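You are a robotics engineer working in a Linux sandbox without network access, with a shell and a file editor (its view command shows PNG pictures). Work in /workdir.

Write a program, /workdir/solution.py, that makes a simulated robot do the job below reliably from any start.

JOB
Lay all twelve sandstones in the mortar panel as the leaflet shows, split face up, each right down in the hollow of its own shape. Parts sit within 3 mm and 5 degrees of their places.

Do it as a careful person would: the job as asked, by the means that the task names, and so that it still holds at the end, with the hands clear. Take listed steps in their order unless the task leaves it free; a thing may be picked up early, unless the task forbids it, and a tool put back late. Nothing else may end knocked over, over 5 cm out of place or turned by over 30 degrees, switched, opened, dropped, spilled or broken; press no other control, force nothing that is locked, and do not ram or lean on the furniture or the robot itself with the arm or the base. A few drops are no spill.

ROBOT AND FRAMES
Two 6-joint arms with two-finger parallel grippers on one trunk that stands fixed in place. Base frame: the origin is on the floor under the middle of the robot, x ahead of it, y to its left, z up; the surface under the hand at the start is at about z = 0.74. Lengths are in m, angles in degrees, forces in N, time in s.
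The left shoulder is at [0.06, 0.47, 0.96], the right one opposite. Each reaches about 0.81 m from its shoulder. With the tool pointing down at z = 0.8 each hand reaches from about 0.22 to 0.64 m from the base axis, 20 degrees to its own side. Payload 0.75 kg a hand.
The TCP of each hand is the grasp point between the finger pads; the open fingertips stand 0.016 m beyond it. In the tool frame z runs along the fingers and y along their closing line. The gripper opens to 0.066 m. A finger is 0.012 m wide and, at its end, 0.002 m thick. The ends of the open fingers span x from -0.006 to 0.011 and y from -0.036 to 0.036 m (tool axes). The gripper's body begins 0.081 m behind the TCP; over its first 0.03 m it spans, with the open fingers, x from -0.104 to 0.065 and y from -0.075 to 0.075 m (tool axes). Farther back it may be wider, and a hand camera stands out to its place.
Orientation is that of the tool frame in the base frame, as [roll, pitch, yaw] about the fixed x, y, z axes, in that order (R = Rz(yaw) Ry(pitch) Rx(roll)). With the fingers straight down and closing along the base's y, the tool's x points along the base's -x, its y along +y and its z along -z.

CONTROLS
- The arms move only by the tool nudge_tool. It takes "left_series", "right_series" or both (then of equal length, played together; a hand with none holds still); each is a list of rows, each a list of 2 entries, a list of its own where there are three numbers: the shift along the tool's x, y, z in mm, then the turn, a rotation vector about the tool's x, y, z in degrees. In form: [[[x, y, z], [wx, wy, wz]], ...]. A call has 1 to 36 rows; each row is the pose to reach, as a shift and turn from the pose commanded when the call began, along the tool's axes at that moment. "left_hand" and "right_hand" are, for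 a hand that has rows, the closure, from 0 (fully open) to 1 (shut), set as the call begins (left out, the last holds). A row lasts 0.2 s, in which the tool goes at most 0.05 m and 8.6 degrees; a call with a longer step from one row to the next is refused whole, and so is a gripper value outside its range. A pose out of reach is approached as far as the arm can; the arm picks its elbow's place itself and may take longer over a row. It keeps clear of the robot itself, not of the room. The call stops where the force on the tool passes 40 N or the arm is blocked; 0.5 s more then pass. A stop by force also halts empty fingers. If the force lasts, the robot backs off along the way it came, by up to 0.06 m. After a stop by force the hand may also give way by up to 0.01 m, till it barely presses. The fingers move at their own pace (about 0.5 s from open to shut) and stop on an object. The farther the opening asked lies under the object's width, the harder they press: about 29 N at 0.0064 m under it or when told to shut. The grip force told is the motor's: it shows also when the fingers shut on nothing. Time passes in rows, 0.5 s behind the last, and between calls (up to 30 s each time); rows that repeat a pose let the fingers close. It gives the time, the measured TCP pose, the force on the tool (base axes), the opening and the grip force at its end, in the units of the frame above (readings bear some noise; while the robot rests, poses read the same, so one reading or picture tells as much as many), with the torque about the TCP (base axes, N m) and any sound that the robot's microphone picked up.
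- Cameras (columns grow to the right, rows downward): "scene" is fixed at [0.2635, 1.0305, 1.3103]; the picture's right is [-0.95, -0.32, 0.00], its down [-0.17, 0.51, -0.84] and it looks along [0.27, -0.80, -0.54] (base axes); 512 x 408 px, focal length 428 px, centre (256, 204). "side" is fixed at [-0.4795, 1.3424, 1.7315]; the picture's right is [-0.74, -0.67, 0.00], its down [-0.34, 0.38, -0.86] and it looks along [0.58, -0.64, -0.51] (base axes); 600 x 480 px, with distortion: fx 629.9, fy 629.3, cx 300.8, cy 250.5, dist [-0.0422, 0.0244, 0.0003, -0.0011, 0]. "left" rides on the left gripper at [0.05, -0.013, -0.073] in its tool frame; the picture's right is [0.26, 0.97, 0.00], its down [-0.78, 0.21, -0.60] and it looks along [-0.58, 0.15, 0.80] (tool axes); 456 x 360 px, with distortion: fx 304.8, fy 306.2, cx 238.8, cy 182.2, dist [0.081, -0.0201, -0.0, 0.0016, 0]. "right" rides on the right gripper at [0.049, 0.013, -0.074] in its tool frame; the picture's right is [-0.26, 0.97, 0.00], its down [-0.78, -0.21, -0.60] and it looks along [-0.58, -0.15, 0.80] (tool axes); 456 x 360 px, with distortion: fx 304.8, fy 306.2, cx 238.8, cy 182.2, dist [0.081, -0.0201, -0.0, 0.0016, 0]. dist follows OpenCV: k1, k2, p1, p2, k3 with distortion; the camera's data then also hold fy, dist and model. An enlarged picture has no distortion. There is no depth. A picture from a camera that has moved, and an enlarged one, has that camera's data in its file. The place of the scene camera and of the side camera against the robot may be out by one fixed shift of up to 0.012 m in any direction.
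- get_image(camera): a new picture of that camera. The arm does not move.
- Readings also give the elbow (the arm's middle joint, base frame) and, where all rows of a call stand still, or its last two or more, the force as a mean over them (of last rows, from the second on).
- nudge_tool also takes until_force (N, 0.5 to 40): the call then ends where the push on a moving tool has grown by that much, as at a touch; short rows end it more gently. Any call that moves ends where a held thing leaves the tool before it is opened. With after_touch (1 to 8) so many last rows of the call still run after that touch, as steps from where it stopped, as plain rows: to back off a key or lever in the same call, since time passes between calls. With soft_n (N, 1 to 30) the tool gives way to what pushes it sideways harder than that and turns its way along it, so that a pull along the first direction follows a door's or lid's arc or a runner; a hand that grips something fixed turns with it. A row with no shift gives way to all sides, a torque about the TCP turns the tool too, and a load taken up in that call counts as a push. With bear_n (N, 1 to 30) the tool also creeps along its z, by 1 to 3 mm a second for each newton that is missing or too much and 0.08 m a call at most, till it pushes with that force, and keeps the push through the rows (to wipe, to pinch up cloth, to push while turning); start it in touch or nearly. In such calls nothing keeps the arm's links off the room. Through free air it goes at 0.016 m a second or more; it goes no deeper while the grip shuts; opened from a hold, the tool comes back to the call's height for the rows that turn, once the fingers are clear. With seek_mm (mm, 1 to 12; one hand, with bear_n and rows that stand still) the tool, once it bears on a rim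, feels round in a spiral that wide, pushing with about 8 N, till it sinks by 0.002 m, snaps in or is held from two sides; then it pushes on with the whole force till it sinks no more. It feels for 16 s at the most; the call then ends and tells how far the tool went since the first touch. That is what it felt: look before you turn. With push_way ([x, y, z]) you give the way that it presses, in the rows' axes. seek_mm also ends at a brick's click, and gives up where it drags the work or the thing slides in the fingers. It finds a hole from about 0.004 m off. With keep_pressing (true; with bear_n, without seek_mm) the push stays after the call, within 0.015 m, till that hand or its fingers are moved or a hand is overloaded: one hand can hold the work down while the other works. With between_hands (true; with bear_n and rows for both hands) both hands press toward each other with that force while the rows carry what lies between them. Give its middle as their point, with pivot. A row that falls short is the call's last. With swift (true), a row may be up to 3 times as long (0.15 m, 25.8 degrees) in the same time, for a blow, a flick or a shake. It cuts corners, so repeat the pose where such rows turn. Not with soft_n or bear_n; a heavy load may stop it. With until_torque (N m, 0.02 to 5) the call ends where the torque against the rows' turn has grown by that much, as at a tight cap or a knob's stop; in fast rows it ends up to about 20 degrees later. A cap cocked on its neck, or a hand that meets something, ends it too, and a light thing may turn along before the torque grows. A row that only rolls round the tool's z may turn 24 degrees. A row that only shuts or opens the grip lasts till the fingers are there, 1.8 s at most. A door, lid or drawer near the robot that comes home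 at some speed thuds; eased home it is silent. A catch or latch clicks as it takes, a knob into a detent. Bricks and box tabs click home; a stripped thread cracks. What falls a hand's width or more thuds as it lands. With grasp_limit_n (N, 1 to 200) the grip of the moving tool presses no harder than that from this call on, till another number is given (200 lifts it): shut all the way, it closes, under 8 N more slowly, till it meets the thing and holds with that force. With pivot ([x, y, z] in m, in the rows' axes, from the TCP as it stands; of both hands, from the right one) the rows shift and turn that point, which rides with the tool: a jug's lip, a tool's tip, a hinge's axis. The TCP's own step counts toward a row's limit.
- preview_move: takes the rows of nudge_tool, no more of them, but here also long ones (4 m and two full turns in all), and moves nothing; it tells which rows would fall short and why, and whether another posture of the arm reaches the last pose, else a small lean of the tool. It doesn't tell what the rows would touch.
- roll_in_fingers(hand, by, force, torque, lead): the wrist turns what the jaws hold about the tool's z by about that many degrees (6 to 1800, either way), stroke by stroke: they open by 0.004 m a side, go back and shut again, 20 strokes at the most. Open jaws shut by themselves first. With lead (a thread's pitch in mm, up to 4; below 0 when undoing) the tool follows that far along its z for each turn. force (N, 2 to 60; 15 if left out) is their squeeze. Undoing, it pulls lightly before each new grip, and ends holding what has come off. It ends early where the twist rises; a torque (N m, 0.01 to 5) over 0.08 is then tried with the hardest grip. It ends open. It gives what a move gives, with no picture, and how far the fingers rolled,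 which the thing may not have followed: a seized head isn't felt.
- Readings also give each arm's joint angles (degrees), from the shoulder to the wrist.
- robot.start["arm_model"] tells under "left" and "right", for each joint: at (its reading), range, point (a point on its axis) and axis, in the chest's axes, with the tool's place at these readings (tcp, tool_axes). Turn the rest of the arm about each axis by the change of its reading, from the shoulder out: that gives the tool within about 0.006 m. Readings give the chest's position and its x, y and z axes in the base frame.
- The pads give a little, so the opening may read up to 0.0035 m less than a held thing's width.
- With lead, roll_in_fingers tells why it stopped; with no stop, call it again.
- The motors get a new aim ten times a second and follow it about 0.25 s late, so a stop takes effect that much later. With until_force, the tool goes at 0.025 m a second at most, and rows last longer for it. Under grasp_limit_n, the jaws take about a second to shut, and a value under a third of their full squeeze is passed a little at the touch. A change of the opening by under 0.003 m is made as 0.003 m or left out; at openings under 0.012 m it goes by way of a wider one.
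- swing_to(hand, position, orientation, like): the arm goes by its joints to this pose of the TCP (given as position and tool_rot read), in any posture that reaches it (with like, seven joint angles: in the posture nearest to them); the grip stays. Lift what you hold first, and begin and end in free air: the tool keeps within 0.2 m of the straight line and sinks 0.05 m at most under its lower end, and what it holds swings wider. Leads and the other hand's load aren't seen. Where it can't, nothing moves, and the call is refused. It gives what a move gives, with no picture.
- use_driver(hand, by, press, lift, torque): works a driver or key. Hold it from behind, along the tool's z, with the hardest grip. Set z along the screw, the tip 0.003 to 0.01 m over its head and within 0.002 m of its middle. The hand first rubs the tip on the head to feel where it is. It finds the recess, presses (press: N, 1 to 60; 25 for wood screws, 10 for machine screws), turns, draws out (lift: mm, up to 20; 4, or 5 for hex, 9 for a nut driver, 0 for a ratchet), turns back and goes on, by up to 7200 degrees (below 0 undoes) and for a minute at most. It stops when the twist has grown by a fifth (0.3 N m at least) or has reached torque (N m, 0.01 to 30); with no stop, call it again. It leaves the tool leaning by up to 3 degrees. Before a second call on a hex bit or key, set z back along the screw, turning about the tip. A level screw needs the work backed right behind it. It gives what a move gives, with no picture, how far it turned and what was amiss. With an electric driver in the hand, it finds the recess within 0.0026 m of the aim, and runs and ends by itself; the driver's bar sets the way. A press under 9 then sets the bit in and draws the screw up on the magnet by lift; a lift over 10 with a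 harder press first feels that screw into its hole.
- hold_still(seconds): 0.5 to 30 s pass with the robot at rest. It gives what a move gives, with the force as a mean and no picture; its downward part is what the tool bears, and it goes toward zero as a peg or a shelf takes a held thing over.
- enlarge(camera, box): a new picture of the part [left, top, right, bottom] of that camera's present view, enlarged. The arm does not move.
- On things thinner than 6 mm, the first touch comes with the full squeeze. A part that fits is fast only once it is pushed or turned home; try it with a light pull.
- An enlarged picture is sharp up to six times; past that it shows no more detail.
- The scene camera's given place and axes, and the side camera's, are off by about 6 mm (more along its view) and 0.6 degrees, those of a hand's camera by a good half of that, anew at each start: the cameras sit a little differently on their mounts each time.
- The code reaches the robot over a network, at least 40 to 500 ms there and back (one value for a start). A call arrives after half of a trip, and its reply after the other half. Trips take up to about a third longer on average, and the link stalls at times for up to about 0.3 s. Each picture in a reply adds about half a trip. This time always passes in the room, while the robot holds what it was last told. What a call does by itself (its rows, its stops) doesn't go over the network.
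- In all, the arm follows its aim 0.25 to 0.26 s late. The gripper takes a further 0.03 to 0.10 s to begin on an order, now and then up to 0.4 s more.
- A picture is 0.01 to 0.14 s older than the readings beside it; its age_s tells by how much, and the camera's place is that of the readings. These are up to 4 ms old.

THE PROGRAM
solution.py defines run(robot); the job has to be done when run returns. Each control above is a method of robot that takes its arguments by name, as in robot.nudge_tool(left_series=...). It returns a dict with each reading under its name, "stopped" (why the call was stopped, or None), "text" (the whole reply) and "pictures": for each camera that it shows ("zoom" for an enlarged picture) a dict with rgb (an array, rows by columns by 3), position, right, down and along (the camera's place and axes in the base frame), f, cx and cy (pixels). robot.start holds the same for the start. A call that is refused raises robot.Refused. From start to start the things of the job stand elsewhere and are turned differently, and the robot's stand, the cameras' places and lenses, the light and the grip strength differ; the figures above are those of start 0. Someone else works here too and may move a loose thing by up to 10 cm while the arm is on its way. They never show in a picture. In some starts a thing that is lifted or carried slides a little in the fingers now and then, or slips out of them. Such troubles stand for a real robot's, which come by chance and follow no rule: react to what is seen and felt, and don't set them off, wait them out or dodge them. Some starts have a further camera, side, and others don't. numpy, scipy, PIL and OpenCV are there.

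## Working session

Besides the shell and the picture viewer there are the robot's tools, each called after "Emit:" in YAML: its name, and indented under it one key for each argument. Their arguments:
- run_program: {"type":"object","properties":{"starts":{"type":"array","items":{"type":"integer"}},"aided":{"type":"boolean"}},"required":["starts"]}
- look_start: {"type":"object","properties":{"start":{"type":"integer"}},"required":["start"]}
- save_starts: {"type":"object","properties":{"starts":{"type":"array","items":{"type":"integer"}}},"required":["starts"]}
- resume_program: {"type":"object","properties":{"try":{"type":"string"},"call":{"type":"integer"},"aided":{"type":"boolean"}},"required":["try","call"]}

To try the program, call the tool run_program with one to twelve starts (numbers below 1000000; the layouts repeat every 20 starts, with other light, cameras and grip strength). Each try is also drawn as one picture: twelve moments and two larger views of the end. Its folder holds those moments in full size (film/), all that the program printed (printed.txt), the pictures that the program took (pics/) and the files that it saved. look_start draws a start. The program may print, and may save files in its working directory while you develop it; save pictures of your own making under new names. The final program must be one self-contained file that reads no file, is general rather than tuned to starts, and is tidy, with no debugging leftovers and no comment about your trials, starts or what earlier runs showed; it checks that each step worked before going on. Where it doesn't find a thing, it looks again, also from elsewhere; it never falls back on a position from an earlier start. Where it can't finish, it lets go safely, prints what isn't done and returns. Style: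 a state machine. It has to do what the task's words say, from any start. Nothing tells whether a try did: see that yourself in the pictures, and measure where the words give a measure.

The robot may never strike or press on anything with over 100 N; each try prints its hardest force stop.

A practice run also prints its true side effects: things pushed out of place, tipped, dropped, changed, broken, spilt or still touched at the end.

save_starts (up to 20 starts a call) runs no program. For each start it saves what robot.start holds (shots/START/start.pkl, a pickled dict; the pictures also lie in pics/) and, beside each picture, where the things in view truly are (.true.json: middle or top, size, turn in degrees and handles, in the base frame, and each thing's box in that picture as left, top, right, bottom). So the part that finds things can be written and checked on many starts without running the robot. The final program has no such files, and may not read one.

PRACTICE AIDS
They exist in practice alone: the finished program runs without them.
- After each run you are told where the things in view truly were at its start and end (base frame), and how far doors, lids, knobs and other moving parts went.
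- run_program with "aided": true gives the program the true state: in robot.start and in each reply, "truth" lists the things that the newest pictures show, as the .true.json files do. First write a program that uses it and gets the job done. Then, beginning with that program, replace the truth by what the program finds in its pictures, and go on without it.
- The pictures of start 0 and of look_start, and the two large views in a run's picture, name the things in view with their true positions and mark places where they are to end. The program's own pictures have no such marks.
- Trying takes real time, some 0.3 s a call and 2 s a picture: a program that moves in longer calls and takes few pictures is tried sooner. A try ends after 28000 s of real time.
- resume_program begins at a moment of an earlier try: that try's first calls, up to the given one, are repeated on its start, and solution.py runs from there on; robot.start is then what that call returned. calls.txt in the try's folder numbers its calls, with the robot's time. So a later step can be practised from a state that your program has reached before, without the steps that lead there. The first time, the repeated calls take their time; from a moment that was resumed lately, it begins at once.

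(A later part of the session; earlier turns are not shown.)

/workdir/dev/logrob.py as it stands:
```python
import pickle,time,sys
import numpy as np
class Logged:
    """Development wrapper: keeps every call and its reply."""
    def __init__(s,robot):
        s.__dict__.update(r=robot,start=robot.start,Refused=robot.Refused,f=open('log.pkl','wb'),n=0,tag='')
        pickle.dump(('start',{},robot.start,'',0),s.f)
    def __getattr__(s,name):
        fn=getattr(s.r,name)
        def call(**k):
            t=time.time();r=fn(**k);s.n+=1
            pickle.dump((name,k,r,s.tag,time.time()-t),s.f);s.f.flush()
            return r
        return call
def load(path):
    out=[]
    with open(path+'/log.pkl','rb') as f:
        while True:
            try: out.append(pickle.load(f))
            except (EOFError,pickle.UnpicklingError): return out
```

```bash
cd /workdir && cat src/c_vision.py
```

```text
# ---------------------------------------------------------------------------------------------
# Pictures, and fitting a drawing to them
# ---------------------------------------------------------------------------------------------

class View:
    """An undistorted picture with the pose of its camera."""

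    def __init__(self, picture):
        self.rgb = np.asarray(picture["rgb"])
        self.log = np.log(self.rgb.astype(np.float32) + 12.0)
        self.f = float(picture["f"])
        self.centre = np.array([picture["cx"], picture["cy"]], float)
        axes = np.c_[picture["right"], picture["down"], picture["along"]]
        self.told = pose(Rotation.from_matrix(axes).as_matrix(), picture["position"])
        self.camera = self.told
        self.clear = np.ones(self.rgb.shape[:2], np.uint8)

    @property
    def eye(self):
        return self.camera[:3, 3]

    def project(self, points):
        c = apply(inv(self.camera), points)
        return self.centre + self.f * c[..., :2] / np.maximum(c[..., 2:], 1e-3)

    def sample(self, image, pixels):
        pixels = np.float32(pixels)
        grid = pixels.reshape(-1, pixels.shape[-2], 2)
        values = cv2.remap(image, grid, None, cv2.INTER_LINEAR, borderMode=cv2.BORDER_REPLICATE)
        return values.reshape(pixels.shape[:-1] + image.shape[2:])

    def shows(self, pixels, border=2):
        """Which pixels lie in the picture and are not behind the fingers."""
        height, width = self.clear.shape
        column, row = np.rint(np.clip(pixels, -1, 1e4)).astype(int).T
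        inside = (column >= border) & (column < width - border) & (row >= border) & (row < height - border)
        return inside & (self.clear[np.clip(row, 0, height - 1), np.clip(column, 0, width - 1)] > 0)

    def colours(self, points):
        """Log colours of those of the points that are in view."""
        pixels = self.project(points)
        return self.sample(self.log, pixels)[self.shows(pixels)]

    def from_above(self, corner, size, z, cell):
        """The plane at height z as a map (rows along y), and where that map is known."""
        plane = np.array([[cell, 0, corner[0]], [0, cell, corner[1]], [0, 0, z], [0, 0, 1]])
        lens = np.array([[self.f, 0, self.centre[0]], [0, self.f, self.centre[1]], [0, 0, 1]])
        H = lens @ inv(self.camera)[:3] @ plane
        shape = tuple(int(round(s / cell)) for s in size)
        flags = cv2.INTER_LINEAR | cv2.WARP_INVERSE_MAP
        fine = H @ np.array([[0.5, 0, -0.25], [0, 0.5, -0.25], [0, 0, 1]])
        image = cv2.warpPerspective(self.log, fine, (2 * shape[0], 2 * shape[1]), flags=flags,
                                    borderMode=cv2.BORDER_REPLICATE)
        known = cv2.warpPerspective(self.clear, H, shape, flags=flags) > 0
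        columns, rows = np.meshgrid(np.arange(shape[0]), np.arange(shape[1]))
        ahead = H[2, 0] * columns + H[2, 1] * rows + H[2, 2] > 0.01
        return cv2.resize(image, shape, interpolation=cv2.INTER_AREA), known & ahead


EDGE_CONTRAST = np.array([0.10, 0.06, 0.022, 0.022, 0.022, 0.2])  # per kind: what counts as a clear edge
EDGE_SPREAD = np.array([0.2, 0.4, 0.6, 0.4, 0.3, 0.3]) / 1000     # per kind: how true it runs


def colour_change(d):
    """Size of a change of log colour; changes of hue count more than those of brightness."""
    grey = d.mean(-1, keepdims=True)
    return np.sqrt(grey[..., 0] ** 2 + 4.0 * ((d - grey) ** 2).sum(-1))


class EdgeSearch:
    """The edges in a picture that lie near a body's drawn edges.

    A choosy search takes only edges that have the body's own colour on their inner side, which
    keeps a stone apart from the ribs behind it.
    """

    def __init__(self, body, T, view, reach, hidden_by, choosy):
        edges = body.edges
        points = apply(T, edges.points)
        facing = np.einsum("nfk,nk->nf", edges.faces @ T[:3, :3].T, unit(view.eye - points))
        pixels = view.project(points)
        seen = (facing.max(1) > 0.12) & view.shows(pixels)
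        seen &= (edges.kind != FRAME_EDGE) | (facing[:, 0] < 0)
        for other, other_pose in hidden_by:
            seen &= ~other.hides(other_pose, view.eye, points, 0.002)
        along = view.project(points + 0.001 * edges.along @ T[:3, :3].T) - pixels
        scale = view.f / norm(points - view.eye, axis=1)
        seen &= norm(along, axis=1) > 0.0002 * scale
        self.view, self.count = view, int(seen.sum())
        self.points, self.kind = edges.points[seen], edges.kind[seen]
        self.lengthwise = abs(edges.along[seen, 0]) > 0.7
        self.pixels, self.scale = pixels[seen], scale[seen]
        along = along[seen]
        self.normal = unit(np.c_[-along[:, 1], along[:, 0]])
        self.floor = np.hypot(0.35, EDGE_SPREAD[self.kind] * self.scale)
        self.own = None
        if self.count and choosy:
            second = (facing[seen, 1] > facing[seen, 0]) | (self.kind == TOP_EDGE)
            inward = -np.where(second[:, None], edges.faces[seen, 0], edges.faces[seen, 1]) @ T[:3, :3].T
            inside = np.array([view.project(points[seen] + (reach + by) * inward) for by in (0.001, 0.002, 0.003)])
            self.own = view.sample(view.log, inside).mean(0)
            self.normal *= np.where(((inside[0] - self.pixels) * self.normal).sum(1) < 0, -1, 1)[:, None]
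        if self.count:
            self.find(along, reach)

    def find(self, along, reach):
        """Keep the three clearest changes of colour across each point of the drawing."""
        half = int(np.clip(reach * np.median(self.scale), 3, 40) * 2) + 8
        steps = np.arange(-half, half + 1) * 0.5
        across = self.pixels[:, None] + steps[None, :, None] * self.normal[:, None]
        profile = np.mean([self.view.sample(self.view.log, across + mm * along[:, None])
                           for mm in (-1.6, -0.8, 0.0, 0.8, 1.6)], axis=0)
        sharp = 5.0 * gaussian_filter1d(profile, 1.8, axis=1, order=1, mode="nearest")
        soft = 5.0 * gaussian_filter1d(profile, 7.0, axis=1, order=1, mode="nearest")
        strength = np.minimum(colour_change(sharp - soft), colour_change(sharp))
        ribs = self.kind == RIB_EDGE
        strength[ribs] = np.maximum(sharp[ribs, :, 2], 0.0)
        left, mid, right = strength[:, :-2], strength[:, 1:-1], strength[:, 2:]
        peaks = np.where((mid >= left) & (mid > right), mid, 0.0)
        peaks[:, :4] = peaks[:, -4:] = 0.0
        own = np.ones_like(peaks) if self.own is None else self.own_colour(profile)[:, 1:-1]
        best = np.argsort(-peaks * own, axis=1)[:, :3]
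        a, b, c, height, own = (np.take_along_axis(v, best, 1) for v in (left, mid, right, peaks, own))
        self.offsets = steps[best + 1] + 0.25 * np.clip((c - a) / np.maximum(2 * b - a - c, 1e-6), -1, 1)
        contrast = np.maximum(EDGE_CONTRAST[self.kind][:, None], 0.3 * (height * own)[:, :1])
        self.clarity = own * height ** 2 / (height ** 2 + contrast ** 2)

    def own_colour(self, profile):
        """For each step across a stone's edge: how much the colour just inside it is the stone's own."""
        inner = np.minimum(np.arange(profile.shape[1]) + 7, profile.shape[1] - 1)
        change = gaussian_filter1d(profile, 2.0, axis=1, mode="nearest")[:, inner] - self.own[:, None]
        shade = change.mean(-1)
        hue = norm(0.08 * shade[..., None] - np.diff(change), axis=-1)
        error = np.where((self.kind == TOP_EDGE)[:, None], np.hypot(hue / 0.07, shade / 0.55), hue / 0.1)
        return 1.0 / (1.0 + error ** 4)

    def pull(self, T, blur):
        """Normal equations that draw the body toward the edges, and each point's support."""
        M = inv(self.view.camera) @ T
        c = apply(M, self.points)
        depth = np.maximum(c[:, 2:], 0.01)
        pixels = self.view.centre + self.view.f * c[:, :2] / depth
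        miss = self.offsets - ((pixels - self.pixels) * self.normal).sum(1)[:, None]
        spread = np.hypot(self.floor, blur * self.scale)
        likely = self.clarity * np.exp(-0.5 * (miss / (1.5 * spread[:, None])) ** 2)
        share = likely / (likely.sum(1, keepdims=True) + 0.15)
        push = np.c_[self.normal, -(self.normal * c[:, :2] / depth).sum(1)] * self.view.f / depth
        push = push @ M[:3, :3]
        J = np.c_[np.cross(self.points, push), push] / (2.0 * spread[:, None])
        return (J.T * share.sum(1)) @ J, J.T @ ((share * miss).sum(1) / (2.0 * spread)), likely.max(1)


class Fit:
    """A body's pose as fitted to the edges in some views, starting from and held near a guess.

    support: the share of the drawn edges in view that the pictures confirm;
    seen: how many points of the drawing were in view; info: how sure the pictures are of the pose.
    """

    def __init__(self, body, views, guess, hold, reaches, hidden_by=(), held=False):
        self.body, self.pose = body, guess
        choosy = held or any(other is PANEL and over_panel(T, guess[:3, 3]) for other, T in hidden_by)
        self.support, self.seen, self.info = 0.0, 0, np.zeros((6, 6))
        for stage, reach in enumerate(reaches):
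            searches = [EdgeSearch(body, self.pose, view, reach, hidden_by, choosy) for view in views]
            self.searches = [s for s in searches if s.count]
            self.seen = sum(s.count for s in self.searches)
            if self.seen < 8:
                self.support = 0.0
                return
            last = stage == len(reaches) - 1
            for blur in reach * np.array([0.25, 0.15, 0.0, 0.0] if last else [0.45, 0.35, 0.25, 0.15]):
                pulls = [s.pull(self.pose, blur) for s in self.searches]
                self.info = sum(p[0] for p in pulls)
                force = sum(p[1] for p in pulls) - hold @ pose_twist(inv(guess) @ self.pose)
                self.pose = self.pose @ twist_pose(np.linalg.solve(self.info + hold, force))
            self.supports = np.concatenate([p[2] for p in pulls])
            self.support = float(self.supports.mean())

    @property
    def score(self):
        """The support, marked down where little of the body is in view."""
        return self.support * self.seen / (self.seen + 5.0)

    @property
    def weakest(self):
        """The support of the lengthwise edges or that of the others, whichever is less."""
        if self.seen < 8:
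            return 0.0
        lengthwise = np.concatenate([search.lengthwise for search in self.searches])
        parts = self.supports[lengthwise], self.supports[~lengthwise]
        return min((part.mean() for part in parts if len(part) >= 8), default=self.support)


def strongest(score, count, apart):
    """Rows and columns of the highest peaks of a map."""
    peaks = (score >= cv2.dilate(score, np.ones((apart, apart), np.uint8))) & (score > 0)
    rows, columns = np.nonzero(peaks)
    order = np.argsort(-score[rows, columns])[:count]
    return list(zip(rows[order], columns[order]))


def search_panel(view, hidden_by=(), near=None):
    """Look for the pattern of the ribs anywhere on the table, or round a pose; the best Fit."""
    cell, radius = 0.003, 0.21
    middle, half = ((0.5, 0.1), np.array([0.5, 0.7])) if near is None else (near[:2, 3], np.full(2, 0.33))
    image, known = view.from_above(middle - half, 2 * half, RIB_Z, cell)
    blue = image[..., 2]
    ridges = np.minimum(cv2.morphologyEx(blue, cv2.MORPH_TOPHAT, np.ones((5, 5), np.uint8)), 0.4)
    ridges = cv2.GaussianBlur(ridges * known, (0, 0), 1.0)
    n = int(radius / cell)
    found = []
    for yaw in np.arange(0.0, 360.0, 4.0) if near is None else yaw_of(near) + np.arange(-12.0, 13.0, 3.0):
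        ribs, field = np.zeros((2, 2 * n + 1, 2 * n + 1), np.float32)

        def corners(outline):
            return np.int32(np.rint(outline @ rot(Z, yaw)[:2, :2].T / cell) + n)

        cv2.polylines(ribs, [corners(inset(s.hollow, -HALF_RIB)) for s in STONES], True, 1.0, 2)
        cv2.fillConvexPoly(field, corners(PANEL_OUTLINE), 1.0)
        score = cv2.matchTemplate(ridges, ribs / ribs.sum() - field / field.sum(), cv2.TM_CCORR)
        for row, column in strongest(score, 2, 9):
            x, y = middle - half + (np.array([column, row]) + n) * cell
            found.append((score[row, column], flat(x, y, RIB_Z, yaw)))
    found.sort(key=lambda item: -item[0])
    fits = [Fit(PANEL, [view], T, weights(6.0, 0.03), (0.02, 0.014, 0.009, 0.005, 0.003),
                [(body, T @ place) for body, place in hidden_by]) for _, T in found[:6]]
    return max(fits, key=lambda fit: fit.support * min(fit.seen, 200), default=None)


def edge_maps(image, known):
    """For normals at 0, 6, 12 ... 174 degrees: how clearly an edge runs by each cell of a map."""
    grey = image.mean(2, keepdims=True)
    channels = np.concatenate([grey, 2.0 * (image - grey)], 2)
    channels = cv2.GaussianBlur(channels, (0, 0), 0.6) - cv2.GaussianBlur(channels, (0, 0), 3.0)
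    dx, dy = (cv2.Sobel(channels, cv2.CV_32F, *order, scale=0.125) for order in ((1, 0), (0, 1)))
    xx, xy, yy = (cv2.GaussianBlur(v.sum(2), (0, 0), 0.8) for v in (dx * dx, dx * dy, dy * dy))
    known = cv2.erode(np.uint8(known), np.ones((3, 3), np.uint8))
    maps = []
    for angle in np.radians(np.arange(0, 180, 6)):
        c, s = float(np.cos(angle)), float(np.sin(angle))
        across = xx * c * c + 2 * xy * c * s + yy * s * s
        clear = (across - 6.0 * (xx + yy - across)) / (xx + yy + 0.025 ** 2)
        maps.append(cv2.GaussianBlur(np.maximum(clear, 0.0) * known, (0, 0), 0.8))
    return maps


def colour_error(colour, samples):
    """How far log colours (less the ribs' grey) are from a stone's; shade makes them warmer."""
    shade = samples.mean(-1) - TINTS[colour][2]
    hue = -np.diff(samples) - TINTS[colour][:2] + 0.08 * shade[..., None]
    return np.hypot(norm(hue, axis=-1) / 0.022, shade / np.where(shade < 0, 0.35, 0.15))


def face_error(stone, views, T):
    """The colour error of a stone's split face at pose T; up to about 2 is usual."""
    samples = np.concatenate([np.zeros((0, 3)), *(view.colours(apply(T, stone.face)) - view.grey for view in views)])
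    return colour_error(stone.colour, np.median(samples, axis=0)) if len(samples) >= 3 else np.inf


def outline_scores(stone, maps, box, yaws, cell):
    """How well a stone's outline matches the edge maps, for each yaw and each cell of a box."""
    left, top, width, height = box
    along = np.roll(stone.outline, -1, 0) - stone.outline
    points = (stone.outline[:, None] + np.linspace(0.1, 0.9, 5)[:, None] * along[:, None]).reshape(-1, 2)
    normals = np.repeat(np.degrees(np.arctan2(stone.sides[:, 1], stone.sides[:, 0])), 5)
    scores = np.zeros((len(yaws), height, width), np.float32)
    for score, yaw in zip(scores, yaws):
        cells = np.rint(points @ rot(Z, yaw)[:2, :2].T / cell).astype(int) + [left, top]
        for (x, y), normal in zip(cells, np.rint((normals + yaw) / 6).astype(int) % 30):
            score += maps[normal][y:y + height, x:x + width]
    return scores / len(points)


def stone_guesses(view, stones, z):
    """Poses at which stones match the patches of their colour, if their split faces are at height z."""
    cell, size, border, yaws = 0.002, 0.6, 32, np.arange(0, 360, 6)
    ray = view.camera[:3, :3] @ [0.0, -0.1, 1.0]
    corner = (view.eye + ray * (z - view.eye[2]) / min(ray[2], -0.3))[:2] - size / 2
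    image, known = view.from_above(corner, (size, size), z, cell)
    maps, smooth = edge_maps(image, known), cv2.blur(image, (3, 3)) - view.grey
    for colour in TINTS:
        alike = cv2.blur(np.float32(known & (colour_error(colour, smooth) < 3.0)), (11, 11))
        patches = np.pad(np.uint8(alike > 0.6)[border:-border, border:-border], border)
        for *box, area in cv2.connectedComponentsWithStats(patches)[2][1:]:
            left, top, width, height = box
            for stone in (stone for stone in stones if stone.colour == colour and area > 25):
                scores = outline_scores(stone, maps, box, yaws, cell) * patches[top:top + height, left:left + width]
                for _ in range(3):
                    k, row, column = np.unravel_index(scores.argmax(), scores.shape)
                    if scores[k, row, column] > 0.1:
                        x, y = corner + np.array([left + column, top + row]) * cell
                        yield stone, flat(x, y, z - stone.height, yaws[k])
                    near = np.s_[max(row - 12, 0):row + 13, max(column - 12, 0):column + 13]
                    scores[(abs(wrap(yaws - yaws[k])) < 30, *near)] = 0.0


def showing(views, point):
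    """The nearest few views that have this point in sight."""
    views = [view for view in views if view.shows(view.project(point + 0.02 * np.array([X, -X, Y, -Y]))).sum() > 1]
    return sorted(views, key=lambda view: norm(view.eye - point))[:3]


def fit_stone(stone, views, guess, hidden_by, level=False):
    """Fit a loose stone near a guess, and rate the fit by its edges and colour."""
    views = showing(views, apply(guess, stone.height * Z))
    hold = weights((0.3, 0.3, 10.0) if level else 12.0, 0.012)
    fit = Fit(stone, views, guess, hold, (0.013, 0.008, 0.005, 0.0025), hidden_by)
    fit.merit = fit.score - 0.015 * min(face_error(stone, views, fit.pose), 9.0) ** 2 + 0.03 * (tilt_of(fit.pose) < 2.0)
    if not TABLE_Z - 0.008 < fit.pose[2, 3] < RIB_Z + 0.04:
        fit.merit = 0.0
    return fit


def best_first(fits):
    return sorted(fits, key=lambda fit: -fit.merit)


def leaning_fits(fit, stones, views, hidden_by):
    """Try every stone of about the right colour at a fit's place, turned and leaning every way."""
    face = levelled(fit.pose @ shift(z=fit.body.height))
    leans = [np.eye(4), *(turn(rot(Z, way) @ X, 18.0) for way in range(0, 360, 72))]
    return [fit_stone(stone, views, face @ lean @ flat(0.0, 0.0, -stone.height, yaw), hidden_by)
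            for stone in stones if face_error(stone, views, fit.pose) < 3.0
            for lean in leans for yaw in range(0, 360, 30)]


def recognise(views, stones, known, wanted_at, heights, hidden_by, thorough):
    """Find stones in views, at the places that wanted_at accepts.

    known: stones with their last poses; heights: those at which split faces are looked for.
    Returns the Fit of each stone found, and the best Fit at each place that looks like a stone.
    """
    guesses = []
    for stone, T in [*known, *(guess for view in views for z in heights for guess in stone_guesses(view, stones, z))]:
        if wanted_at(T[:3, 3]) and not any(stone is other and norm(T[:3, 3] - U[:3, 3]) < 0.008
                                           and T[:3, 0] @ U[:3, 0] > 0.97 for other, U in guesses):
            guesses.append((stone, T))
    fits = [fit_stone(stone, views, T, hidden_by, level=tilt_of(T) < 1.0) for stone, T in guesses]
    places, rest = [], best_first(fit for fit in fits if fit.merit > 0.25)
    while rest:
        here = [fit for fit in rest if norm(fit.pose[:2, 3] - rest[0].pose[:2, 3]) < 0.034]
        rest = [fit for fit in rest if fit not in here]
        more = [fit_stone(fit.body, views, fit.pose, hidden_by) for fit in here[:3]]
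        best = best_first(here + more)[0]
        if thorough and best.merit < 0.75:
            more += leaning_fits(best, stones, views, hidden_by)
        fits += more
        places.append(best_first(here + more)[0])
    found = {}
    for fit in best_first(fits):
        if fit.merit > 0.5 and fit.body not in found and wanted_at(fit.pose[:3, 3]) and all(
                norm(fit.pose[:2, 3] - other.pose[:2, 3]) > 0.034 for other in found.values()):
            found[fit.body] = fit
    return found, places
```

```bash
cd /workdir && cat src/d_arm.py src/e_table.py
```

```text
# ---------------------------------------------------------------------------------------------
# The arms
# ---------------------------------------------------------------------------------------------

SAG = np.array([0.0, 0.136, 0.135, 0.6, 0.5, 0.0])         # degrees that a joint yields per N m
FRICTION = np.array([0.25, 0.8, 0.52, 0.1, 0.1, 0.35])     # degrees by which it trails its aim
FAST, CARRY, SLOW, CREEP = 0.035, 0.018, 0.005, 0.002      # tool travel per row
LEAST_ROOM = np.array([3.0, 1.0, 8.0, 3.0, 3.0, 3.0])     # degrees to a joint's limit in any plan
AMPLE_ROOM = np.array([10.0, 8.0, 22.0, 50.0, 20.0, 15.0])
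FULL_VIEW = (0, 0, 456, 360)


class Interrupted(Exception):
    """A move ended before its last row."""


class Arm:
    """One arm with its gripper and camera.

    The joints read a constant offset from where they are, and come to rest short of their aim
    by sag and friction.  Poses given to and by this class are true ones; it aims past the goal.
    """

    def __init__(self, robot, side):
        self.robot, self.side = robot, side
        self.offsets, self.mount_error, self.tips = np.zeros(6), np.eye(4), shift(*FINGERTIPS)
        self.trim = {-1: np.zeros(6), 1: np.zeros(6)}
        self.load, self.aim, self.grey = 0.0, None, None
        self.home = hand_pose((0.33, SHOULDER[side][1], 0.98))
        self.read(robot.start)
        self.mount = inv(self.told) @ View(robot.start["pictures"][side]).told

    def read(self, reply):
        side = self.side
        self.q = np.delete(reply[side + "_joint angles"], 2) * JOINT_SIGNS[side]
        axes = Rotation.from_euler("xyz", reply[side + "_tool_rot"], degrees=True).as_matrix()
        self.told = pose(axes, reply[side + "_position"])
        self.opening = reply[side + "_opening"]
        self.reply = reply

    @property
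    def hand(self):
        side, q = self.side, self.q
        return forward(side, q + self.offsets) @ inv(forward(side, q)) @ self.told @ self.tips

    def hand_at(self, q):
        return forward(self.side, q + self.offsets) @ self.tips

    def joints_for(self, T):
        """Joint readings at which the hand has this pose; None if there are none."""
        q = inverse(self.side, T @ inv(self.tips))
        return None if q is None else q - self.offsets

    def strain(self, *poses, slack=False):
        """0 if the arm takes these poses with ease, more near its limits, infinite beyond."""
        worst = 0.0
        for T in poses:
            q = self.joints_for(T)
            if not within_limits(q, 0.0 if slack else LEAST_ROOM):
                return np.inf
            room = np.minimum(q - JOINT_LOW, JOINT_HIGH - q)
            worst = max(worst, 3.0 * (np.maximum(1.0 - room / AMPLE_ROOM, 0.0) ** 2).sum())
        return worst

    def swing(self, T):
        """Go to a pose in free air; this also tells where the motors' aim is."""
        q = self.joints_for(T)
        aim = q - SAG * gravity_torque(self.side, q, self.load)
        target = forward(self.side, aim)
        angles = Rotation.from_matrix(target[:3, :3]).as_euler("xyz", degrees=True)
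        like = np.insert(aim * JOINT_SIGNS[self.side], 2, 0.0)
        self.read(self.robot.swing_to(hand=self.side, position=target[:3, 3].tolist(),
                                      orientation=angles.tolist(), like=like.tolist()))
        self.aim = aim

    def send(self, aims, **options):
        """Play these aims for the joints, one a row."""
        poses = [forward(self.side, q) for q in (self.aim, *aims)]
        rows = []
        for a, b in zip(poses, poses[1:]):
            step = pose_twist(inv(a) @ b)
            parts = int(max(norm(step[:3]) / 0.145, norm(step[3:]) / 0.048)) + 1
            rows += [a @ twist_pose(step * (k + 1) / parts) for k in range(parts)]
        for first in range(0, len(rows), 36):
            origin = rows[first - 1] if first else poses[0]
            steps = [pose_twist(inv(origin) @ T) for T in rows[first:first + 36]]
            series = [[(1000 * s[3:]).tolist(), np.degrees(s[:3]).tolist()] for s in steps]
            self.read(self.robot.nudge_tool(**{self.side + "_series": series}, **options))
            short = [key for key in self.reply if "out of reach" in key]
            if self.reply["stopped"] or short:
                self.aim = self.q.copy()
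                raise Interrupted(self.reply["stopped"] or short[0])
        self.aim = aims[-1]

    def follow(self, path, least=0.1):
        """Lead the joints along a path; returns the way that each of them turned last."""
        at, aim, aims, heading = self.q.copy(), self.aim.copy(), [], np.zeros(6)
        for q in path:
            moving = abs(q - at) > least
            heading[moving], at[moving] = np.sign(q - at)[moving], q[moving]
            trim = np.where(heading > 0, self.trim[1], self.trim[-1])
            lag = SAG * gravity_torque(self.side, q, self.load) - heading * FRICTION + trim
            aim = np.where(moving, q - lag, aim)
            aims.append(aim)
        self.send(aims + aims[-1:])
        return heading

    def way_to(self, T, shares, bow=0.0):
        goal = self.joints_for(T)
        if not within_limits(goal, -1.5):
            raise Interrupted("out of reach")
        return joint_path(self.side, self.q, goal, shares, bow)

    def go(self, T, pace=FAST, bow=0.0, learn=False):
        """Move to a pose, easing in and out; with learn, note by how much each joint missed."""
        rough = [forward(self.side, q) for q in self.way_to(T, np.linspace(0.0, 1.0, 21), bow)]
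        steps = np.array([pose_twist(inv(a) @ b) for a, b in zip(rough, rough[1:])])
        length = np.maximum(norm(steps[:, 3:], axis=1), 0.2 * norm(steps[:, :3], axis=1)).sum()
        s = np.linspace(0.0, 1.0, int(1.3 * length / pace) + 4)[1:]
        path = self.way_to(T, s - 0.7 * np.sin(2 * np.pi * s) / (2 * np.pi), bow)
        heading = self.follow(path)
        if learn:
            for way, trim in self.trim.items():
                trim += np.where(heading == way, np.clip(0.5 * (self.q - path[-1]), -0.2, 0.2), 0.0)
                np.clip(trim, -0.8, 0.8, out=trim)

    def is_at(self, T, tolerance):
        """Whether the hand is within tolerance of a pose; it may be twice as far off in height."""
        hand = self.hand
        return (norm((hand[:3, 3] - T[:3, 3]) * [1.0, 1.0, 0.45]) < tolerance
                and np.degrees(norm(pose_twist(inv(hand) @ T)[:3])) < 750.0 * tolerance)

    def settle(self, T, tolerance=0.0011, tries=5):
        """Move to a pose in free air and correct until the hand is there."""
        for _ in range(tries):
            if self.is_at(T, tolerance):
                break
            self.go(T, SLOW, learn=True)

    def lift_clear(self, height):
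        """After a stop: raise the hand by its shoulder joint, and find the motors' aim again."""
        rise = max(height - self.hand[2, 3], 0.0)
        if self.strain(raised(self.hand, rise), slack=True) < np.inf:
            self.go(raised(self.hand, rise), CARRY)
        else:
            self.follow([self.q - [0.0, 100.0 * rise * share, 0.0, 0.0, 0.0, 0.0] for share in (0.25, 0.5, 0.75, 1.0)])
        self.swing(self.hand_at(np.clip(self.q, JOINT_LOW, JOINT_HIGH)))

    def grip(self, opening, rows=4):
        closure = float(np.clip(1.0 - opening / FULL_OPENING, 0.0, 1.0))
        self.send([self.aim] * rows, **{self.side + "_hand": closure})

    def camera_at(self, q, told):
        """True pose of the camera, from the joint readings and the pose that was told for it."""
        return forward(self.side, q + self.offsets) @ self.mount_error @ inv(forward(self.side, q)) @ told

    def look(self):
        view = View(self.robot.enlarge(camera=self.side, box=list(FULL_VIEW))["pictures"]["zoom"])
        view.arm, view.q, view.opening = self, self.q, self.opening
        self.place_view(view)
        return view

    def place_view(self, view, margin=0.0015):
        """Give a view the true poses of its camera and the hand, and blank out the fingers."""
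        view.camera, view.grey = self.camera_at(view.q, view.told), self.grey
        view.hand = view.camera @ inv(self.mount) @ inv(self.mount_error) @ self.tips
        view.clear[:] = 1
        for part in both_fingers(FINGER, view.opening):
            hull = cv2.convexHull(np.int32(np.clip(view.project(apply(view.hand, part)), -9999, 9999)))
            cv2.fillConvexPoly(view.clear, hull, 0)
            cv2.polylines(view.clear, [hull], True, 0, int(2 * margin * view.f / 0.09) + 1)

    def find_fingers(self, views):
        """Locate the fingertips in some of this camera's views; whether that worked."""
        in_hand = [copy.copy(view) for view in views]
        for view in in_hand:
            view.camera, view.clear = self.mount_error @ self.mount, np.ones_like(view.clear)
        fit = Fit(OpenFingers(), in_hand, shift(*FINGERTIPS), weights(0.2, 0.006), (0.008, 0.005, 0.003, 0.0015))
        self.tips = shift(*fit.pose[:3, 3])
        return fit.support > 0.4

    def find_grey(self, sightings):
        """Take the colour of the mortar ribs as this camera's neutral grey."""
        ribs = np.concatenate([at_height(inset(stone.hollow, -HALF_RIB), 0.0) for stone in STONES])
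        self.grey = np.median(np.concatenate([view.colours(apply(fit.pose, ribs)) for view, fit in sightings]), 0)

    def pose_to_see(self, point, yaw, pitch, distance):
        """A tool pose from which the camera sees the point clear of the open fingers."""
        T = hand_pose((0.0, 0.0, 0.0), yaw, pitch)
        sight = self.mount[:3, 3] - FINGERTIPS + distance * unit(self.mount[:3, :3] @ [0.0, -0.1, 1.0])
        T[:3, 3] = point - T[:3, :3] @ sight
        return T


OFFSET_SPREAD = np.array([0.8, 0.8, 0.8, 2.0, 2.0, 3.5])
MOUNT_SPREAD = np.array([0.005, 0.005, 0.005, 0.004, 0.004, 0.004])


def calibrate(arms, sightings, panel):
    """Fit the joint offsets, the camera mounts and the panel's place to views of the panel.

    sightings: pairs of a view and the panel's Fit in it.  Returns the panel's pose and those
    sightings that agree with the result.
    """
    floor = inv(weights(0.1, 0.0006))
    seen = [(view, inv(view.camera) @ fit.pose,
             np.linalg.cholesky(inv(inv(fit.info + weights(10.0, 0.1)) + floor)).T) for view, fit in sightings]

    def adopt(x):
        for arm, values in zip(arms, x[3:].reshape(-1, 12)):
            arm.offsets, arm.mount_error = values[:6] * OFFSET_SPREAD, twist_pose(values[6:] * MOUNT_SPREAD)
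        return panel @ flat(0.02 * x[0], 0.02 * x[1], 0.0, 2.0 * x[2])

    def errors(x):
        to_panel = inv(adopt(x))
        return np.reshape([scale @ pose_twist(to_panel @ view.arm.camera_at(view.q, view.told) @ relative)
                           for view, relative, scale in seen], (-1, 6))

    x, sightings = np.zeros(3 + 12 * len(arms)), list(sightings)
    while seen:
        x = least_squares(lambda x: np.r_[errors(x).ravel(), x], x, loss="soft_l1", f_scale=2.0, max_nfev=30).x
        misfit = norm(errors(x), axis=1) / np.sqrt(6)
        note('   misfit', misfit) #dbg
        if misfit.max() < 2.0:
            break
        del seen[misfit.argmax()], sightings[misfit.argmax()]
    return adopt(x), sightings


def calibration_poses(arm, panel, count):
    """Poses high over the panel that differ as much as possible in every joint."""
    random = np.random.default_rng(0)
    poses, joints = [], []
    for _ in range(4000):
        T = arm.pose_to_see(panel[:3, 3] + [*random.uniform(-0.05, 0.05, 2), 0.0], random.uniform(-180, 180),
                            random.uniform(-30, 25), random.uniform(0.22, 0.48))
        q = arm.joints_for(T)
        if 0.865 < T[2, 3] < 1.04 and 0.28 < T[0, 3] < 0.58 and within_limits(q, 6.0) and q[2] < 125 and q[4] > 25:
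            poses.append(T)
            joints.append(q / [15.0, 20.0, 25.0, 25.0, 25.0, 60.0])
    if not poses:
        return []
    joints = np.array(joints)
    chosen = [int(norm(joints - joints.mean(0), axis=1).argmin())]
    while len(chosen) < min(count, len(poses)):
        chosen.append(int(norm(joints[:, None] - joints[chosen], axis=2).min(1).argmax()))
    return [poses[k] for k in chosen[:1] + sorted(chosen[1:], key=lambda k: joints[k, 5])]


# ---------------------------------------------------------------------------------------------
# What is on the table
# ---------------------------------------------------------------------------------------------

BOARD_Z = TABLE_Z + BOARD_HEIGHT
TRAVEL_Z, CARRY_Z = 0.83, 0.808    # lowest point of the hand on its way, empty and with a stone
WORK_CORNER, WORK_SIZE, WORK_CELL = np.array([0.2, -0.45]), np.array([0.55, 1.25]), 0.005


def room_to_surroundings(points):
    """Distance from the robot's stand and from the back of the table, where the leaflet leans."""
    x, z = points[:, 0], points[:, 2]
    return min(np.maximum(x - 0.2, z - 0.845).min(), (0.7 + 0.5 * (z - TABLE_Z) - x).min())


class Table:
    """Where the panel and the stones were last seen, and where the table top is bare."""

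    def __init__(self):
        self.panel, self.loose, self.laid = None, {}, []
        self.bare = None

    def stones(self, without=None):
        """Stones with their poses."""
        stones = [*self.loose.items(), *((stone, self.panel @ stone.seat) for stone in self.laid)]
        return [(stone, T) for stone, T in stones if stone is not without]

    def bodies(self, without=None):
        return [(PANEL, self.panel), *self.stones(without)]

    def room(self, points, without=None):
        """How far the nearest of the points is from anything that they should not touch."""
        middle, spread = points.mean(0), norm(np.ptp(points, axis=0))
        gaps = [points[:, 2].min() - BOARD_Z, room_to_surroundings(points), PANEL.distance(self.panel, points).min()]
        gaps += [stone.distance(T, points).min() - 0.001 for stone, T in self.stones(without)
                 if norm(T[:3, 3] - middle) < spread + 0.07]
        return min(gaps)

    def fits_hand(self, T, opening, without=None):
        """Whether the hand, opened so far, touches nothing at this pose."""
        return (self.room(apply(T, np.concatenate(both_fingers(FINGER, opening))), without) > 0.001
                and self.room(apply(T, HAND_BODY), without) > 0.008)

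    def could_lie_at(self, point):
        """Whether the middle of a loose stone's underside could be at this point."""
        x, y, z = abs(apply(inv(self.panel), point) - [0.0, 0.0, -PANEL_HEIGHT])
        in_frame = z < PANEL_HEIGHT - 0.006 and -0.025 < max([x, y] - PANEL_OUTLINE[2]) < 0.01
        in_stone = any(norm(apply(self.panel, stone.seat[:3, 3]) - point) < 0.022 for stone in self.laid)
        return room_to_surroundings(point[None]) > -0.02 and not in_frame and not in_stone

    def note(self, stone, T):
        """A loose stone has been seen at pose T, so no other lies there."""
        self.loose = {other: U for other, U in self.loose.items() if norm(U[:3, 3] - T[:3, 3]) > 0.03}
        self.loose[stone] = levelled(T) if tilt_of(T) < 3.5 else T

    def is_seated(self, stone, T):
        """Whether a stone at pose T is right down in its hollow."""
        error = inv(self.panel @ stone.seat) @ T
        moved = apply(error, stone.top) - stone.top
        return moved[:, 2].max() < 0.004 and norm(moved[:, :2].mean(0)) < 0.003 and abs(yaw_of(error)) < 4.5

    def map_bare(self, views):
        """Note for each cell of the work area how far the bare table top reaches round it."""
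        maps = [view.from_above(WORK_CORNER, WORK_SIZE, TABLE_Z, WORK_CELL) for view in views]
        hues = np.array([-np.diff(image - view.grey) for (image, _), view in zip(maps, views)])
        known = np.array([known for _, known in maps])
        wooden = known & (norm(hues - np.median(hues[known], axis=0), axis=-1) < 0.15)
        bare = np.pad(np.uint8(wooden.sum(0) > 0.6 * known.sum(0)), 1)
        self.bare = WORK_CELL * cv2.distanceTransform(cv2.medianBlur(bare, 3), cv2.DIST_L2, 5)[1:-1, 1:-1]

    def bare_round(self, points):
        cells = np.rint((points[:, :2] - WORK_CORNER) / WORK_CELL).astype(int)
        columns, rows = np.clip(cells, 0, np.array(self.bare.shape[::-1]) - 1).T
        return self.bare[rows, columns]

    def free_spots(self, stone):
        """Places on the bare table where this stone could lie any way round."""
        spots = at_height(lattice(WORK_CORNER, WORK_CORNER + WORK_SIZE, 0.025), TABLE_Z + 0.02)
        free = self.bare_round(spots) > stone.radius + 0.012
        for body, T in self.bodies(without=stone):
            free &= body.distance(T, spots) > stone.radius + 0.02
        return spots[free, :2]


def viewpoint(arm, table, point, distance, unlike=None):
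    """A pose from which an arm's camera sees a point well, from another side than a given pose."""
    options = []
    for yaw in range(-180, 180, 20):
        for pitch in (-28, -18, -8, 2, 12, 22):
            for far in (1.0, 1.25, 1.5):
                T = arm.pose_to_see(point, yaw, pitch, far * distance)
                cost = arm.strain(T) + ((pitch + 12) / 18) ** 2 + 5.0 * (far - 1.0)
                if cost < np.inf and T[2, 3] > TRAVEL_Z:
                    cost += abs(arm.joints_for(T) - arm.q).max() / 150
                    if unlike is not None:
                        cost += 5.0 * max(0.0, unlike[:2, 0] @ T[:2, 0])
                    options.append((cost, T))
    options.sort(key=lambda option: option[0])
    return next((T for _, T in options if table.room(apply(T, HAND_BODY)) > 0.03), None)
```

```bash
cd /workdir && cat src/f_plan.py; cat dev/dbg.py dev/mk.sh dev/lib.py
```

```text
# ---------------------------------------------------------------------------------------------
# Choosing grips.  A cost rates how awkward something is; what can't be done costs infinity.
# ---------------------------------------------------------------------------------------------

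RELEASE_GAP = 0.005   # by which the fingers open inside the joints between the stones
DETOUR_COST = 3.0     # of putting a stone down on the table and taking it anew
PULL_COST = 7.0       # laying that is more awkward than this calls for drawing the panel nearer
PULL_LIMIT = 0.036    # by no more than this


class Grip:
    """A way to take a stone by its two parallel sides.

    hand: the pose of the hand in the stone's frame; skew and roll turn it out of square with
    the stone, which then has to give as the fingers shut.
    """

    def __init__(self, stone, flip, pitch, along, height, skew=0.0, roll=0.0):
        tip = np.array([along, stone.mid_y, height + 0.003 * abs(np.sin(np.radians(pitch)))])
        self.square = hand_pose(tip, flip, pitch)
        self.hand = about(tip, turn(Z, skew) @ turn(X, roll)) @ self.square
        self.depth = stone.height - tip[2]
        self.cost = (pitch / 24) ** 2 + (along / 0.011) ** 2 + abs(skew) / 3 + abs(roll) / 2


@functools.cache
def grips(stone, laying):
    """Shallow and square grips for laying, or any grips for fetching; the easiest first."""
    first, last = stone.outline[[0, 3], 0].max() + 0.012, stone.outline[[1, 2], 0].min() - 0.012
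    alongs = np.unique(np.clip([-0.018, -0.012, -0.006, 0.0, 0.006, 0.012, 0.018], first, last))
    pitches = (-30, -24, -16, -8, 0, 8, 16, 24, 30, 35, 40, 44)
    if laying:
        ways = [(0.0155, 0, 0)]
    else:
        ways = itertools.product((0.011, 0.0155), (0, -8, 8, -16, 16, -24, 24), (0, -6, 6, -12, 12))
    options = [Grip(stone, flip, pitch, along, *way)
               for way in ways for flip in (0, 180) for pitch in pitches for along in alongs]
    return sorted(options, key=lambda grip: grip.cost - grip.depth)


def way_out(hand):
    """The direction in which open fingers leave a stone: as near to upward as they can."""
    return unit(Z - hand[2, 1] * hand[:3, 1])


def put_cost(arm, table, stone, hand, slack=False):
    """Cost of bringing a stone down to this pose of the hand, and of letting go there.

    With slack, the margins that a plan keeps for errors of measurement may be used up.
    """
    cost = arm.strain(hand, raised(hand, 0.055), slack=slack)
    if cost < np.inf and table.fits_hand(raised(hand, 0.002 * slack), stone.width + RELEASE_GAP, stone):
        return cost
    return np.inf


def plan_lay(arm, table, stone, hold, slack=False):
    """Cost of laying a stone that has pose hold in the hand, and its pose in the panel's frame.

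    Where the arm can't reach otherwise, the stone comes down with one long side first.
    """
    best = np.inf, None
    for roll in (0, -3, 3, -6, 6):
        if abs(roll) < best[0]:
            rise = stone.width / 2 * np.sin(np.radians(abs(roll)))
            seat = stone.seat @ shift(z=rise) @ about(stone.mid_y * Y, turn(X, roll))
            cost = abs(roll) + put_cost(arm, table, stone, table.panel @ seat @ inv(hold), slack)
            best = min(best, (cost, seat), key=lambda option: option[0])
    return best


def ways_to_lay(arms, table, stone, within=2.5):
    """Cost, arm and grip of the easiest ways to lay a stone, wherever it may come from."""
    ways, least = [], np.inf
    for grip in grips(stone, True):
        if grip.cost > least + within:
            break
        for arm in arms:
            cost = grip.cost + plan_lay(arm, table, stone, inv(grip.hand))[0]
            ways.append((cost, arm, grip))
            least = min(least, cost)
    return sorted((way for way in ways if way[0] < least + within), key=lambda way: way[0])


def lay_cost(arms, table, stone):
    return min((way[0] for way in ways_to_lay(arms, table, stone, 1e-6)), default=np.inf)


def pick_opening(table, stone, place, grip):
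    """The widest opening with which the fingers get round a stone at this place, or None."""
    hand = place @ grip.hand
    for opening in (FULL_OPENING, stone.width + 0.016, stone.width + 0.008):
        fingers = apply(hand, np.concatenate(both_fingers(FINGER, opening)))
        if (opening <= FULL_OPENING and stone.distance(place, fingers).min() > 0.0015
                and all(table.fits_hand(shift(*back * way_out(hand)) @ hand, opening, stone) for back in (0.0, 0.02))):
            return opening
    return None


def plan_pick(arms, table, stone, detour_cost, avoid=()):
    """Arm, grip and opening for taking a stone; one that can go on to lay it unless that is awkward."""
    place, best, plan = table.loose[stone], np.inf, None
    detour = detour_cost + min(lay_cost(arms, table, stone), 20.0)
    for laying in (True, False):
        for grip in grips(stone, laying):
            base = grip.cost + (0.0 if laying else detour)
            if base >= best:
                break
            hand = place @ grip.hand
            for arm in arms:
                cost = base + arm.strain(hand, raised(hand, 0.05))
                cost += sum(3.0 for failed in avoid if norm(failed.hand - grip.hand) < 0.2)
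                if laying and cost < best:
                    cost += plan_lay(arm, table, stone, inv(grip.hand))[0]
                opening = pick_opening(table, stone, place, grip) if cost < best else None
                if opening:
                    best, plan = cost, (arm, grip, opening)
    return plan


def plan_set_down(arm, arms, table, stone, hold):
    """A pose on the bare table for a held stone, from which it can then be taken for laying."""
    ways = ways_to_lay(arms, table, stone)[:12] or [(0.0, arm, grips(stone, True)[0])]
    ends = np.array([arm.hand[:2, 3], (table.panel @ stone.seat)[:2, 3]])
    spots = sorted((3.0 * norm(ends - spot, axis=1).sum(), *spot) for spot in table.free_spots(stone))
    leans = [(0.0, np.eye(4))] + [(angle / 3, turn(axis, way * angle))
                                  for angle in (10, 20, 30) for axis in (X, Y) for way in (-1, 1)]
    best, plan = np.inf, None
    for (awkward, lean), (far, x, y) in itertools.product(leans, spots):
        for yaw in range(0, 360, 30) if awkward + far + ways[0][0] < best else ():
            place = flat(x, y, TABLE_Z, yaw)
            release = raised(place @ lean, -apply(lean, stone.foot)[:, 2].min())
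            first = awkward + far + put_cost(arm, table, stone, release @ inv(hold))
            for cost, other, grip in ways:
                if first + cost < best:
                    cost += first + other.strain(place @ grip.hand, raised(place @ grip.hand, 0.06))
                    if cost < best and pick_opening(table, stone, place, grip):
                        best, plan = cost, release
    return plan


def plan_pull(arms, table, stones, home):
    """A short shift of the panel from its first place that eases the laying of these stones."""
    rim = at_height(np.concatenate([np.linspace(a, b, 12) for a, b in
                                    zip(PANEL_OUTLINE, np.roll(PANEL_OUTLINE, -1, 0))]), -0.005)
    best, plan = sum(min(lay_cost(arms, table, stone), 20.0) for stone in stones) - 2.0, None
    for way in range(0, 360, 20):
        moved = copy.copy(table)
        moved.panel = pose(table.panel[:3, :3], home[:3, 3] + PULL_LIMIT * rot(Z, way) @ X)
        points = apply(moved.panel, rim)
        ahead = points[PANEL.distance(table.panel, points) > 0.02]
        if (len(ahead) == 0 or table.bare_round(ahead).min() > 0.0) and all(
                stone.distance(T, points).min() > 0.005 for stone, T in table.loose.items()):
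            cost = sum(min(lay_cost(arms, moved, stone), 20.0) for stone in stones)
            if cost < best:
                best, plan = cost, moved.panel[:3, 3] - table.panel[:3, 3]
    return plan


def plan_hook(arms, table, way):
    """Arm and hand pose for drawing the panel along by a corner of an empty hollow."""
    local, heading = table.panel[:2, :2].T @ way[:2], np.degrees(np.arctan2(way[1], way[0]))
    options = []
    for stone in (stone for stone in STONES if stone not in table.laid):
        walls = -inward_normals(stone.hollow)
        for k, corner in enumerate(inset(stone.hollow, 0.01)):
            if np.linalg.solve(np.c_[walls[k], walls[k - 1]], local).min() > -0.15 and corner @ local > 0.02:
                aside = abs(corner[0] * local[1] - corner[1] * local[0])
                for arm, (flip, pitch) in itertools.product(arms, ((0, 10), (180, -10))):
                    hand = hand_pose(apply(table.panel, [*corner, -0.01]), heading + flip, pitch)
                    if table.fits_hand(raised(hand, 0.013), 0.0):
                        strain = arm.strain(hand, raised(hand, 0.07), shift(*0.08 * way) @ hand)
                        options.append((aside / 0.01 + strain, arm, hand))
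    cost, arm, hand = min(options, key=lambda option: option[0], default=(np.inf, None, None))
    return (arm, hand) if cost < np.inf else None


# development logging, appended to the program for practice runs
import os, pickle
np.set_printoptions(suppress=True, linewidth=200, precision=1)
_LOG = None; _N = [0, 0]
def note(*a):
    if _LOG: print(*a, file=_LOG, flush=True)
def mm(T): t = pose_twist(T); return np.r_[np.degrees(t[:3]), t[3:] * 1000]
def desc(g):
    e = Rotation.from_matrix((g.hand @ inv(g.square))[:3, :3]).as_euler('xyz', degrees=True); pit = np.degrees(np.arcsin(g.square[2, 0]))
    return 'p%d a%d h%d' % (round(-pit), round(g.square[0, 3] * 1000), round(g.square[2, 3] * 1000)) + (' s%d r%d' % (round(e[2]), round(e[0])) if abs(e).max() > 1 else '')
def shot(tag, fit):
    if not _LOG: return
    o = 0
    for s in getattr(fit, 'searches', []):
        im = np.uint8(255 * (s.view.rgb[..., ::-1] / 255.) ** .7).copy()
        for u, w in zip(s.view.project(apply(fit.pose, s.points)), getattr(fit, 'supports', np.zeros(9999))[o:o + s.count]):
            if abs(u).max() < 1e4: cv2.circle(im, (int(u[0] * 16), int(u[1] * 16)), 14, (0, int(255 * min(1, w * 1.3)), int(255 * (1 - w))), -1, cv2.LINE_AA, 4)
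        o += s.count; cv2.imwrite('dbg/%03d_%s_v%d.jpg' % (_N[1], tag, s.view.n), im); _N[1] += 1
def shot_map(table):
    if _LOG: cv2.imwrite('dbg/%03d_bare.jpg' % _N[1], np.uint8(np.clip(table.bare * 2500 + 60 * (table.bare > 0), 0, 255))); _N[1] += 1
class _Counted:
    def __init__(s, r): s.__dict__.update(r=r, start=r.start, Refused=r.Refused, n=0)
    def __getattr__(s, name):
        def call(**k):
            s.n += 1; r = getattr(s.r, name)(**k)
            if r.get('stopped'): note('!! stopped', r['stopped'][:200])
            snd = [(a, b) for a, b in r.items() if 'sound' in a or 'heard' in a]
            if snd: note('!! sound', snd)
            return r
        return call
def start_logging(robot):
    global _LOG
    _LOG = open('notes.txt', 'w'); os.makedirs('dbg', exist_ok=True); rb = _Counted(robot); F = open('views.pkl', 'wb'); look = Arm.look
    def logged(self):
        v = look(self); v.n = _N[0]; _N[0] += 1; d = dict(v.__dict__); d['side'] = d.pop('arm').side; del d['log']
        d['rgb'] = cv2.imencode('.png', d['rgb'])[1]; d['clear'] = cv2.imencode('.png', d['clear'])[1]; d['call'] = rb.n
        pickle.dump(d, F); F.flush(); note('     v%d call %d' % (v.n, rb.n)); return v
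    Arm.look = logged
    return rb
#!/bin/bash
# mk.sh [probe.py]: practice build with logging;  mk.sh final: clean build
cd /workdir
if [ "$1" == final ]; then cat src/*.py | grep -v '#dbg$' | sed 's/ as trouble:/:/' > solution.py
else (cat src/*.py; cat dev/dbg.py; [ -n "$1" ] && cat $1) > solution.py; fi
python -c "import solution"
import glob
for _f in sorted(glob.glob("/workdir/src/*.py"))+["/workdir/dev/dbg.py"]: exec(compile(open(_f).read(),_f,"exec"))
import sys; sys.path.insert(0,'/workdir/dev')
from logrob import load
from truth import truth,sid
from grid import grid
np.set_printoptions(suppress=True,linewidth=200,precision=2)
def told_tool(r,side): return pose(Rotation.from_euler('xyz',r[side+'_tool_rot'],degrees=True).as_matrix(),r[side+'_position'])
def drawfit(im,view,body,T,col=(0,255,0)):
    for u in view.project(apply(T,body.edges.points)):
        if abs(u).max()<1e4: cv2.circle(im,(int(u[0]*16),int(u[1]*16)),10,col,-1,cv2.LINE_AA,4)
    return im
def drawsupport(im,fit,k=0):
    o=0
    for i,s in enumerate(fit.searches):
        if i==k:
            for u,w in zip(s.view.project(apply(fit.pose,s.points)),fit.supports[o:o+s.count]):
                cv2.circle(im,(int(u[0]*16),int(u[1]*16)),16,(0,int(255*min(1,w*1.3)),int(255*(1-w))),-1,cv2.LINE_AA,4)
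        o+=s.count
    return im
import pickle
def keeps(d): return pickle.load(open(f'/workdir/runs/{d}/keep.pkl','rb'))
def mkview(d):
    v=View.__new__(View);v.rgb=d['rgb'];v.log=np.log(v.rgb.astype(np.float32)+12);v.f=d['f'];v.centre=d['centre'];v.camera=d['camera'];v.told=d['told'];v.clear=np.ones(v.rgb.shape[:2],np.uint8);v.d=d;return v
def bright(rgb,g=.7): return np.uint8(255*(rgb[...,::-1]/255.)**g).copy()
def mm(T): t=pose_twist(T);return np.r_[np.degrees(t[:3]),t[3:]*1000]
def label(im,t): cv2.putText(im,str(t),(4,14),0,0.5,(0,255,255),1);return im
import re
class _A: pass
def load_views(run):
    out={}
    with open(f'/workdir/runs/{run}/views.pkl','rb') as F:
        while True:
            try: d=pickle.load(F)
            except Exception: break
            out[d['n']]=d
    return out
def asview(d):
    v=View.__new__(View); v.__dict__.update(d); v.rgb=cv2.imdecode(d['rgb'],1); v.clear=cv2.imdecode(d['clear'],0)
    v.log=np.log(v.rgb.astype(np.float32)+12.); return v
def nums(s): return np.array([float(x) for x in re.findall(r'-?\d+\.?\d*(?:e-?\d+)?',s)])
def from_mm(v): return twist_pose(np.r_[np.radians(v[:3]),np.array(v[3:])/1000])
def states(run):
    out=[]
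    for l in open(f'/workdir/runs/{run}/notes.txt'):
        if l.startswith('--'):
            p=l.split(); out.append(dict(name=p[1],k=int(p[2]) if p[2].isdigit() else None,views=[],lines=[],t=int(p[-1][2:])))
        elif l.startswith('     v'): out[-1]['views'].append(int(l.split()[0][1:]))
        else: out[-1]['lines'].append(l.strip())
    return out
```

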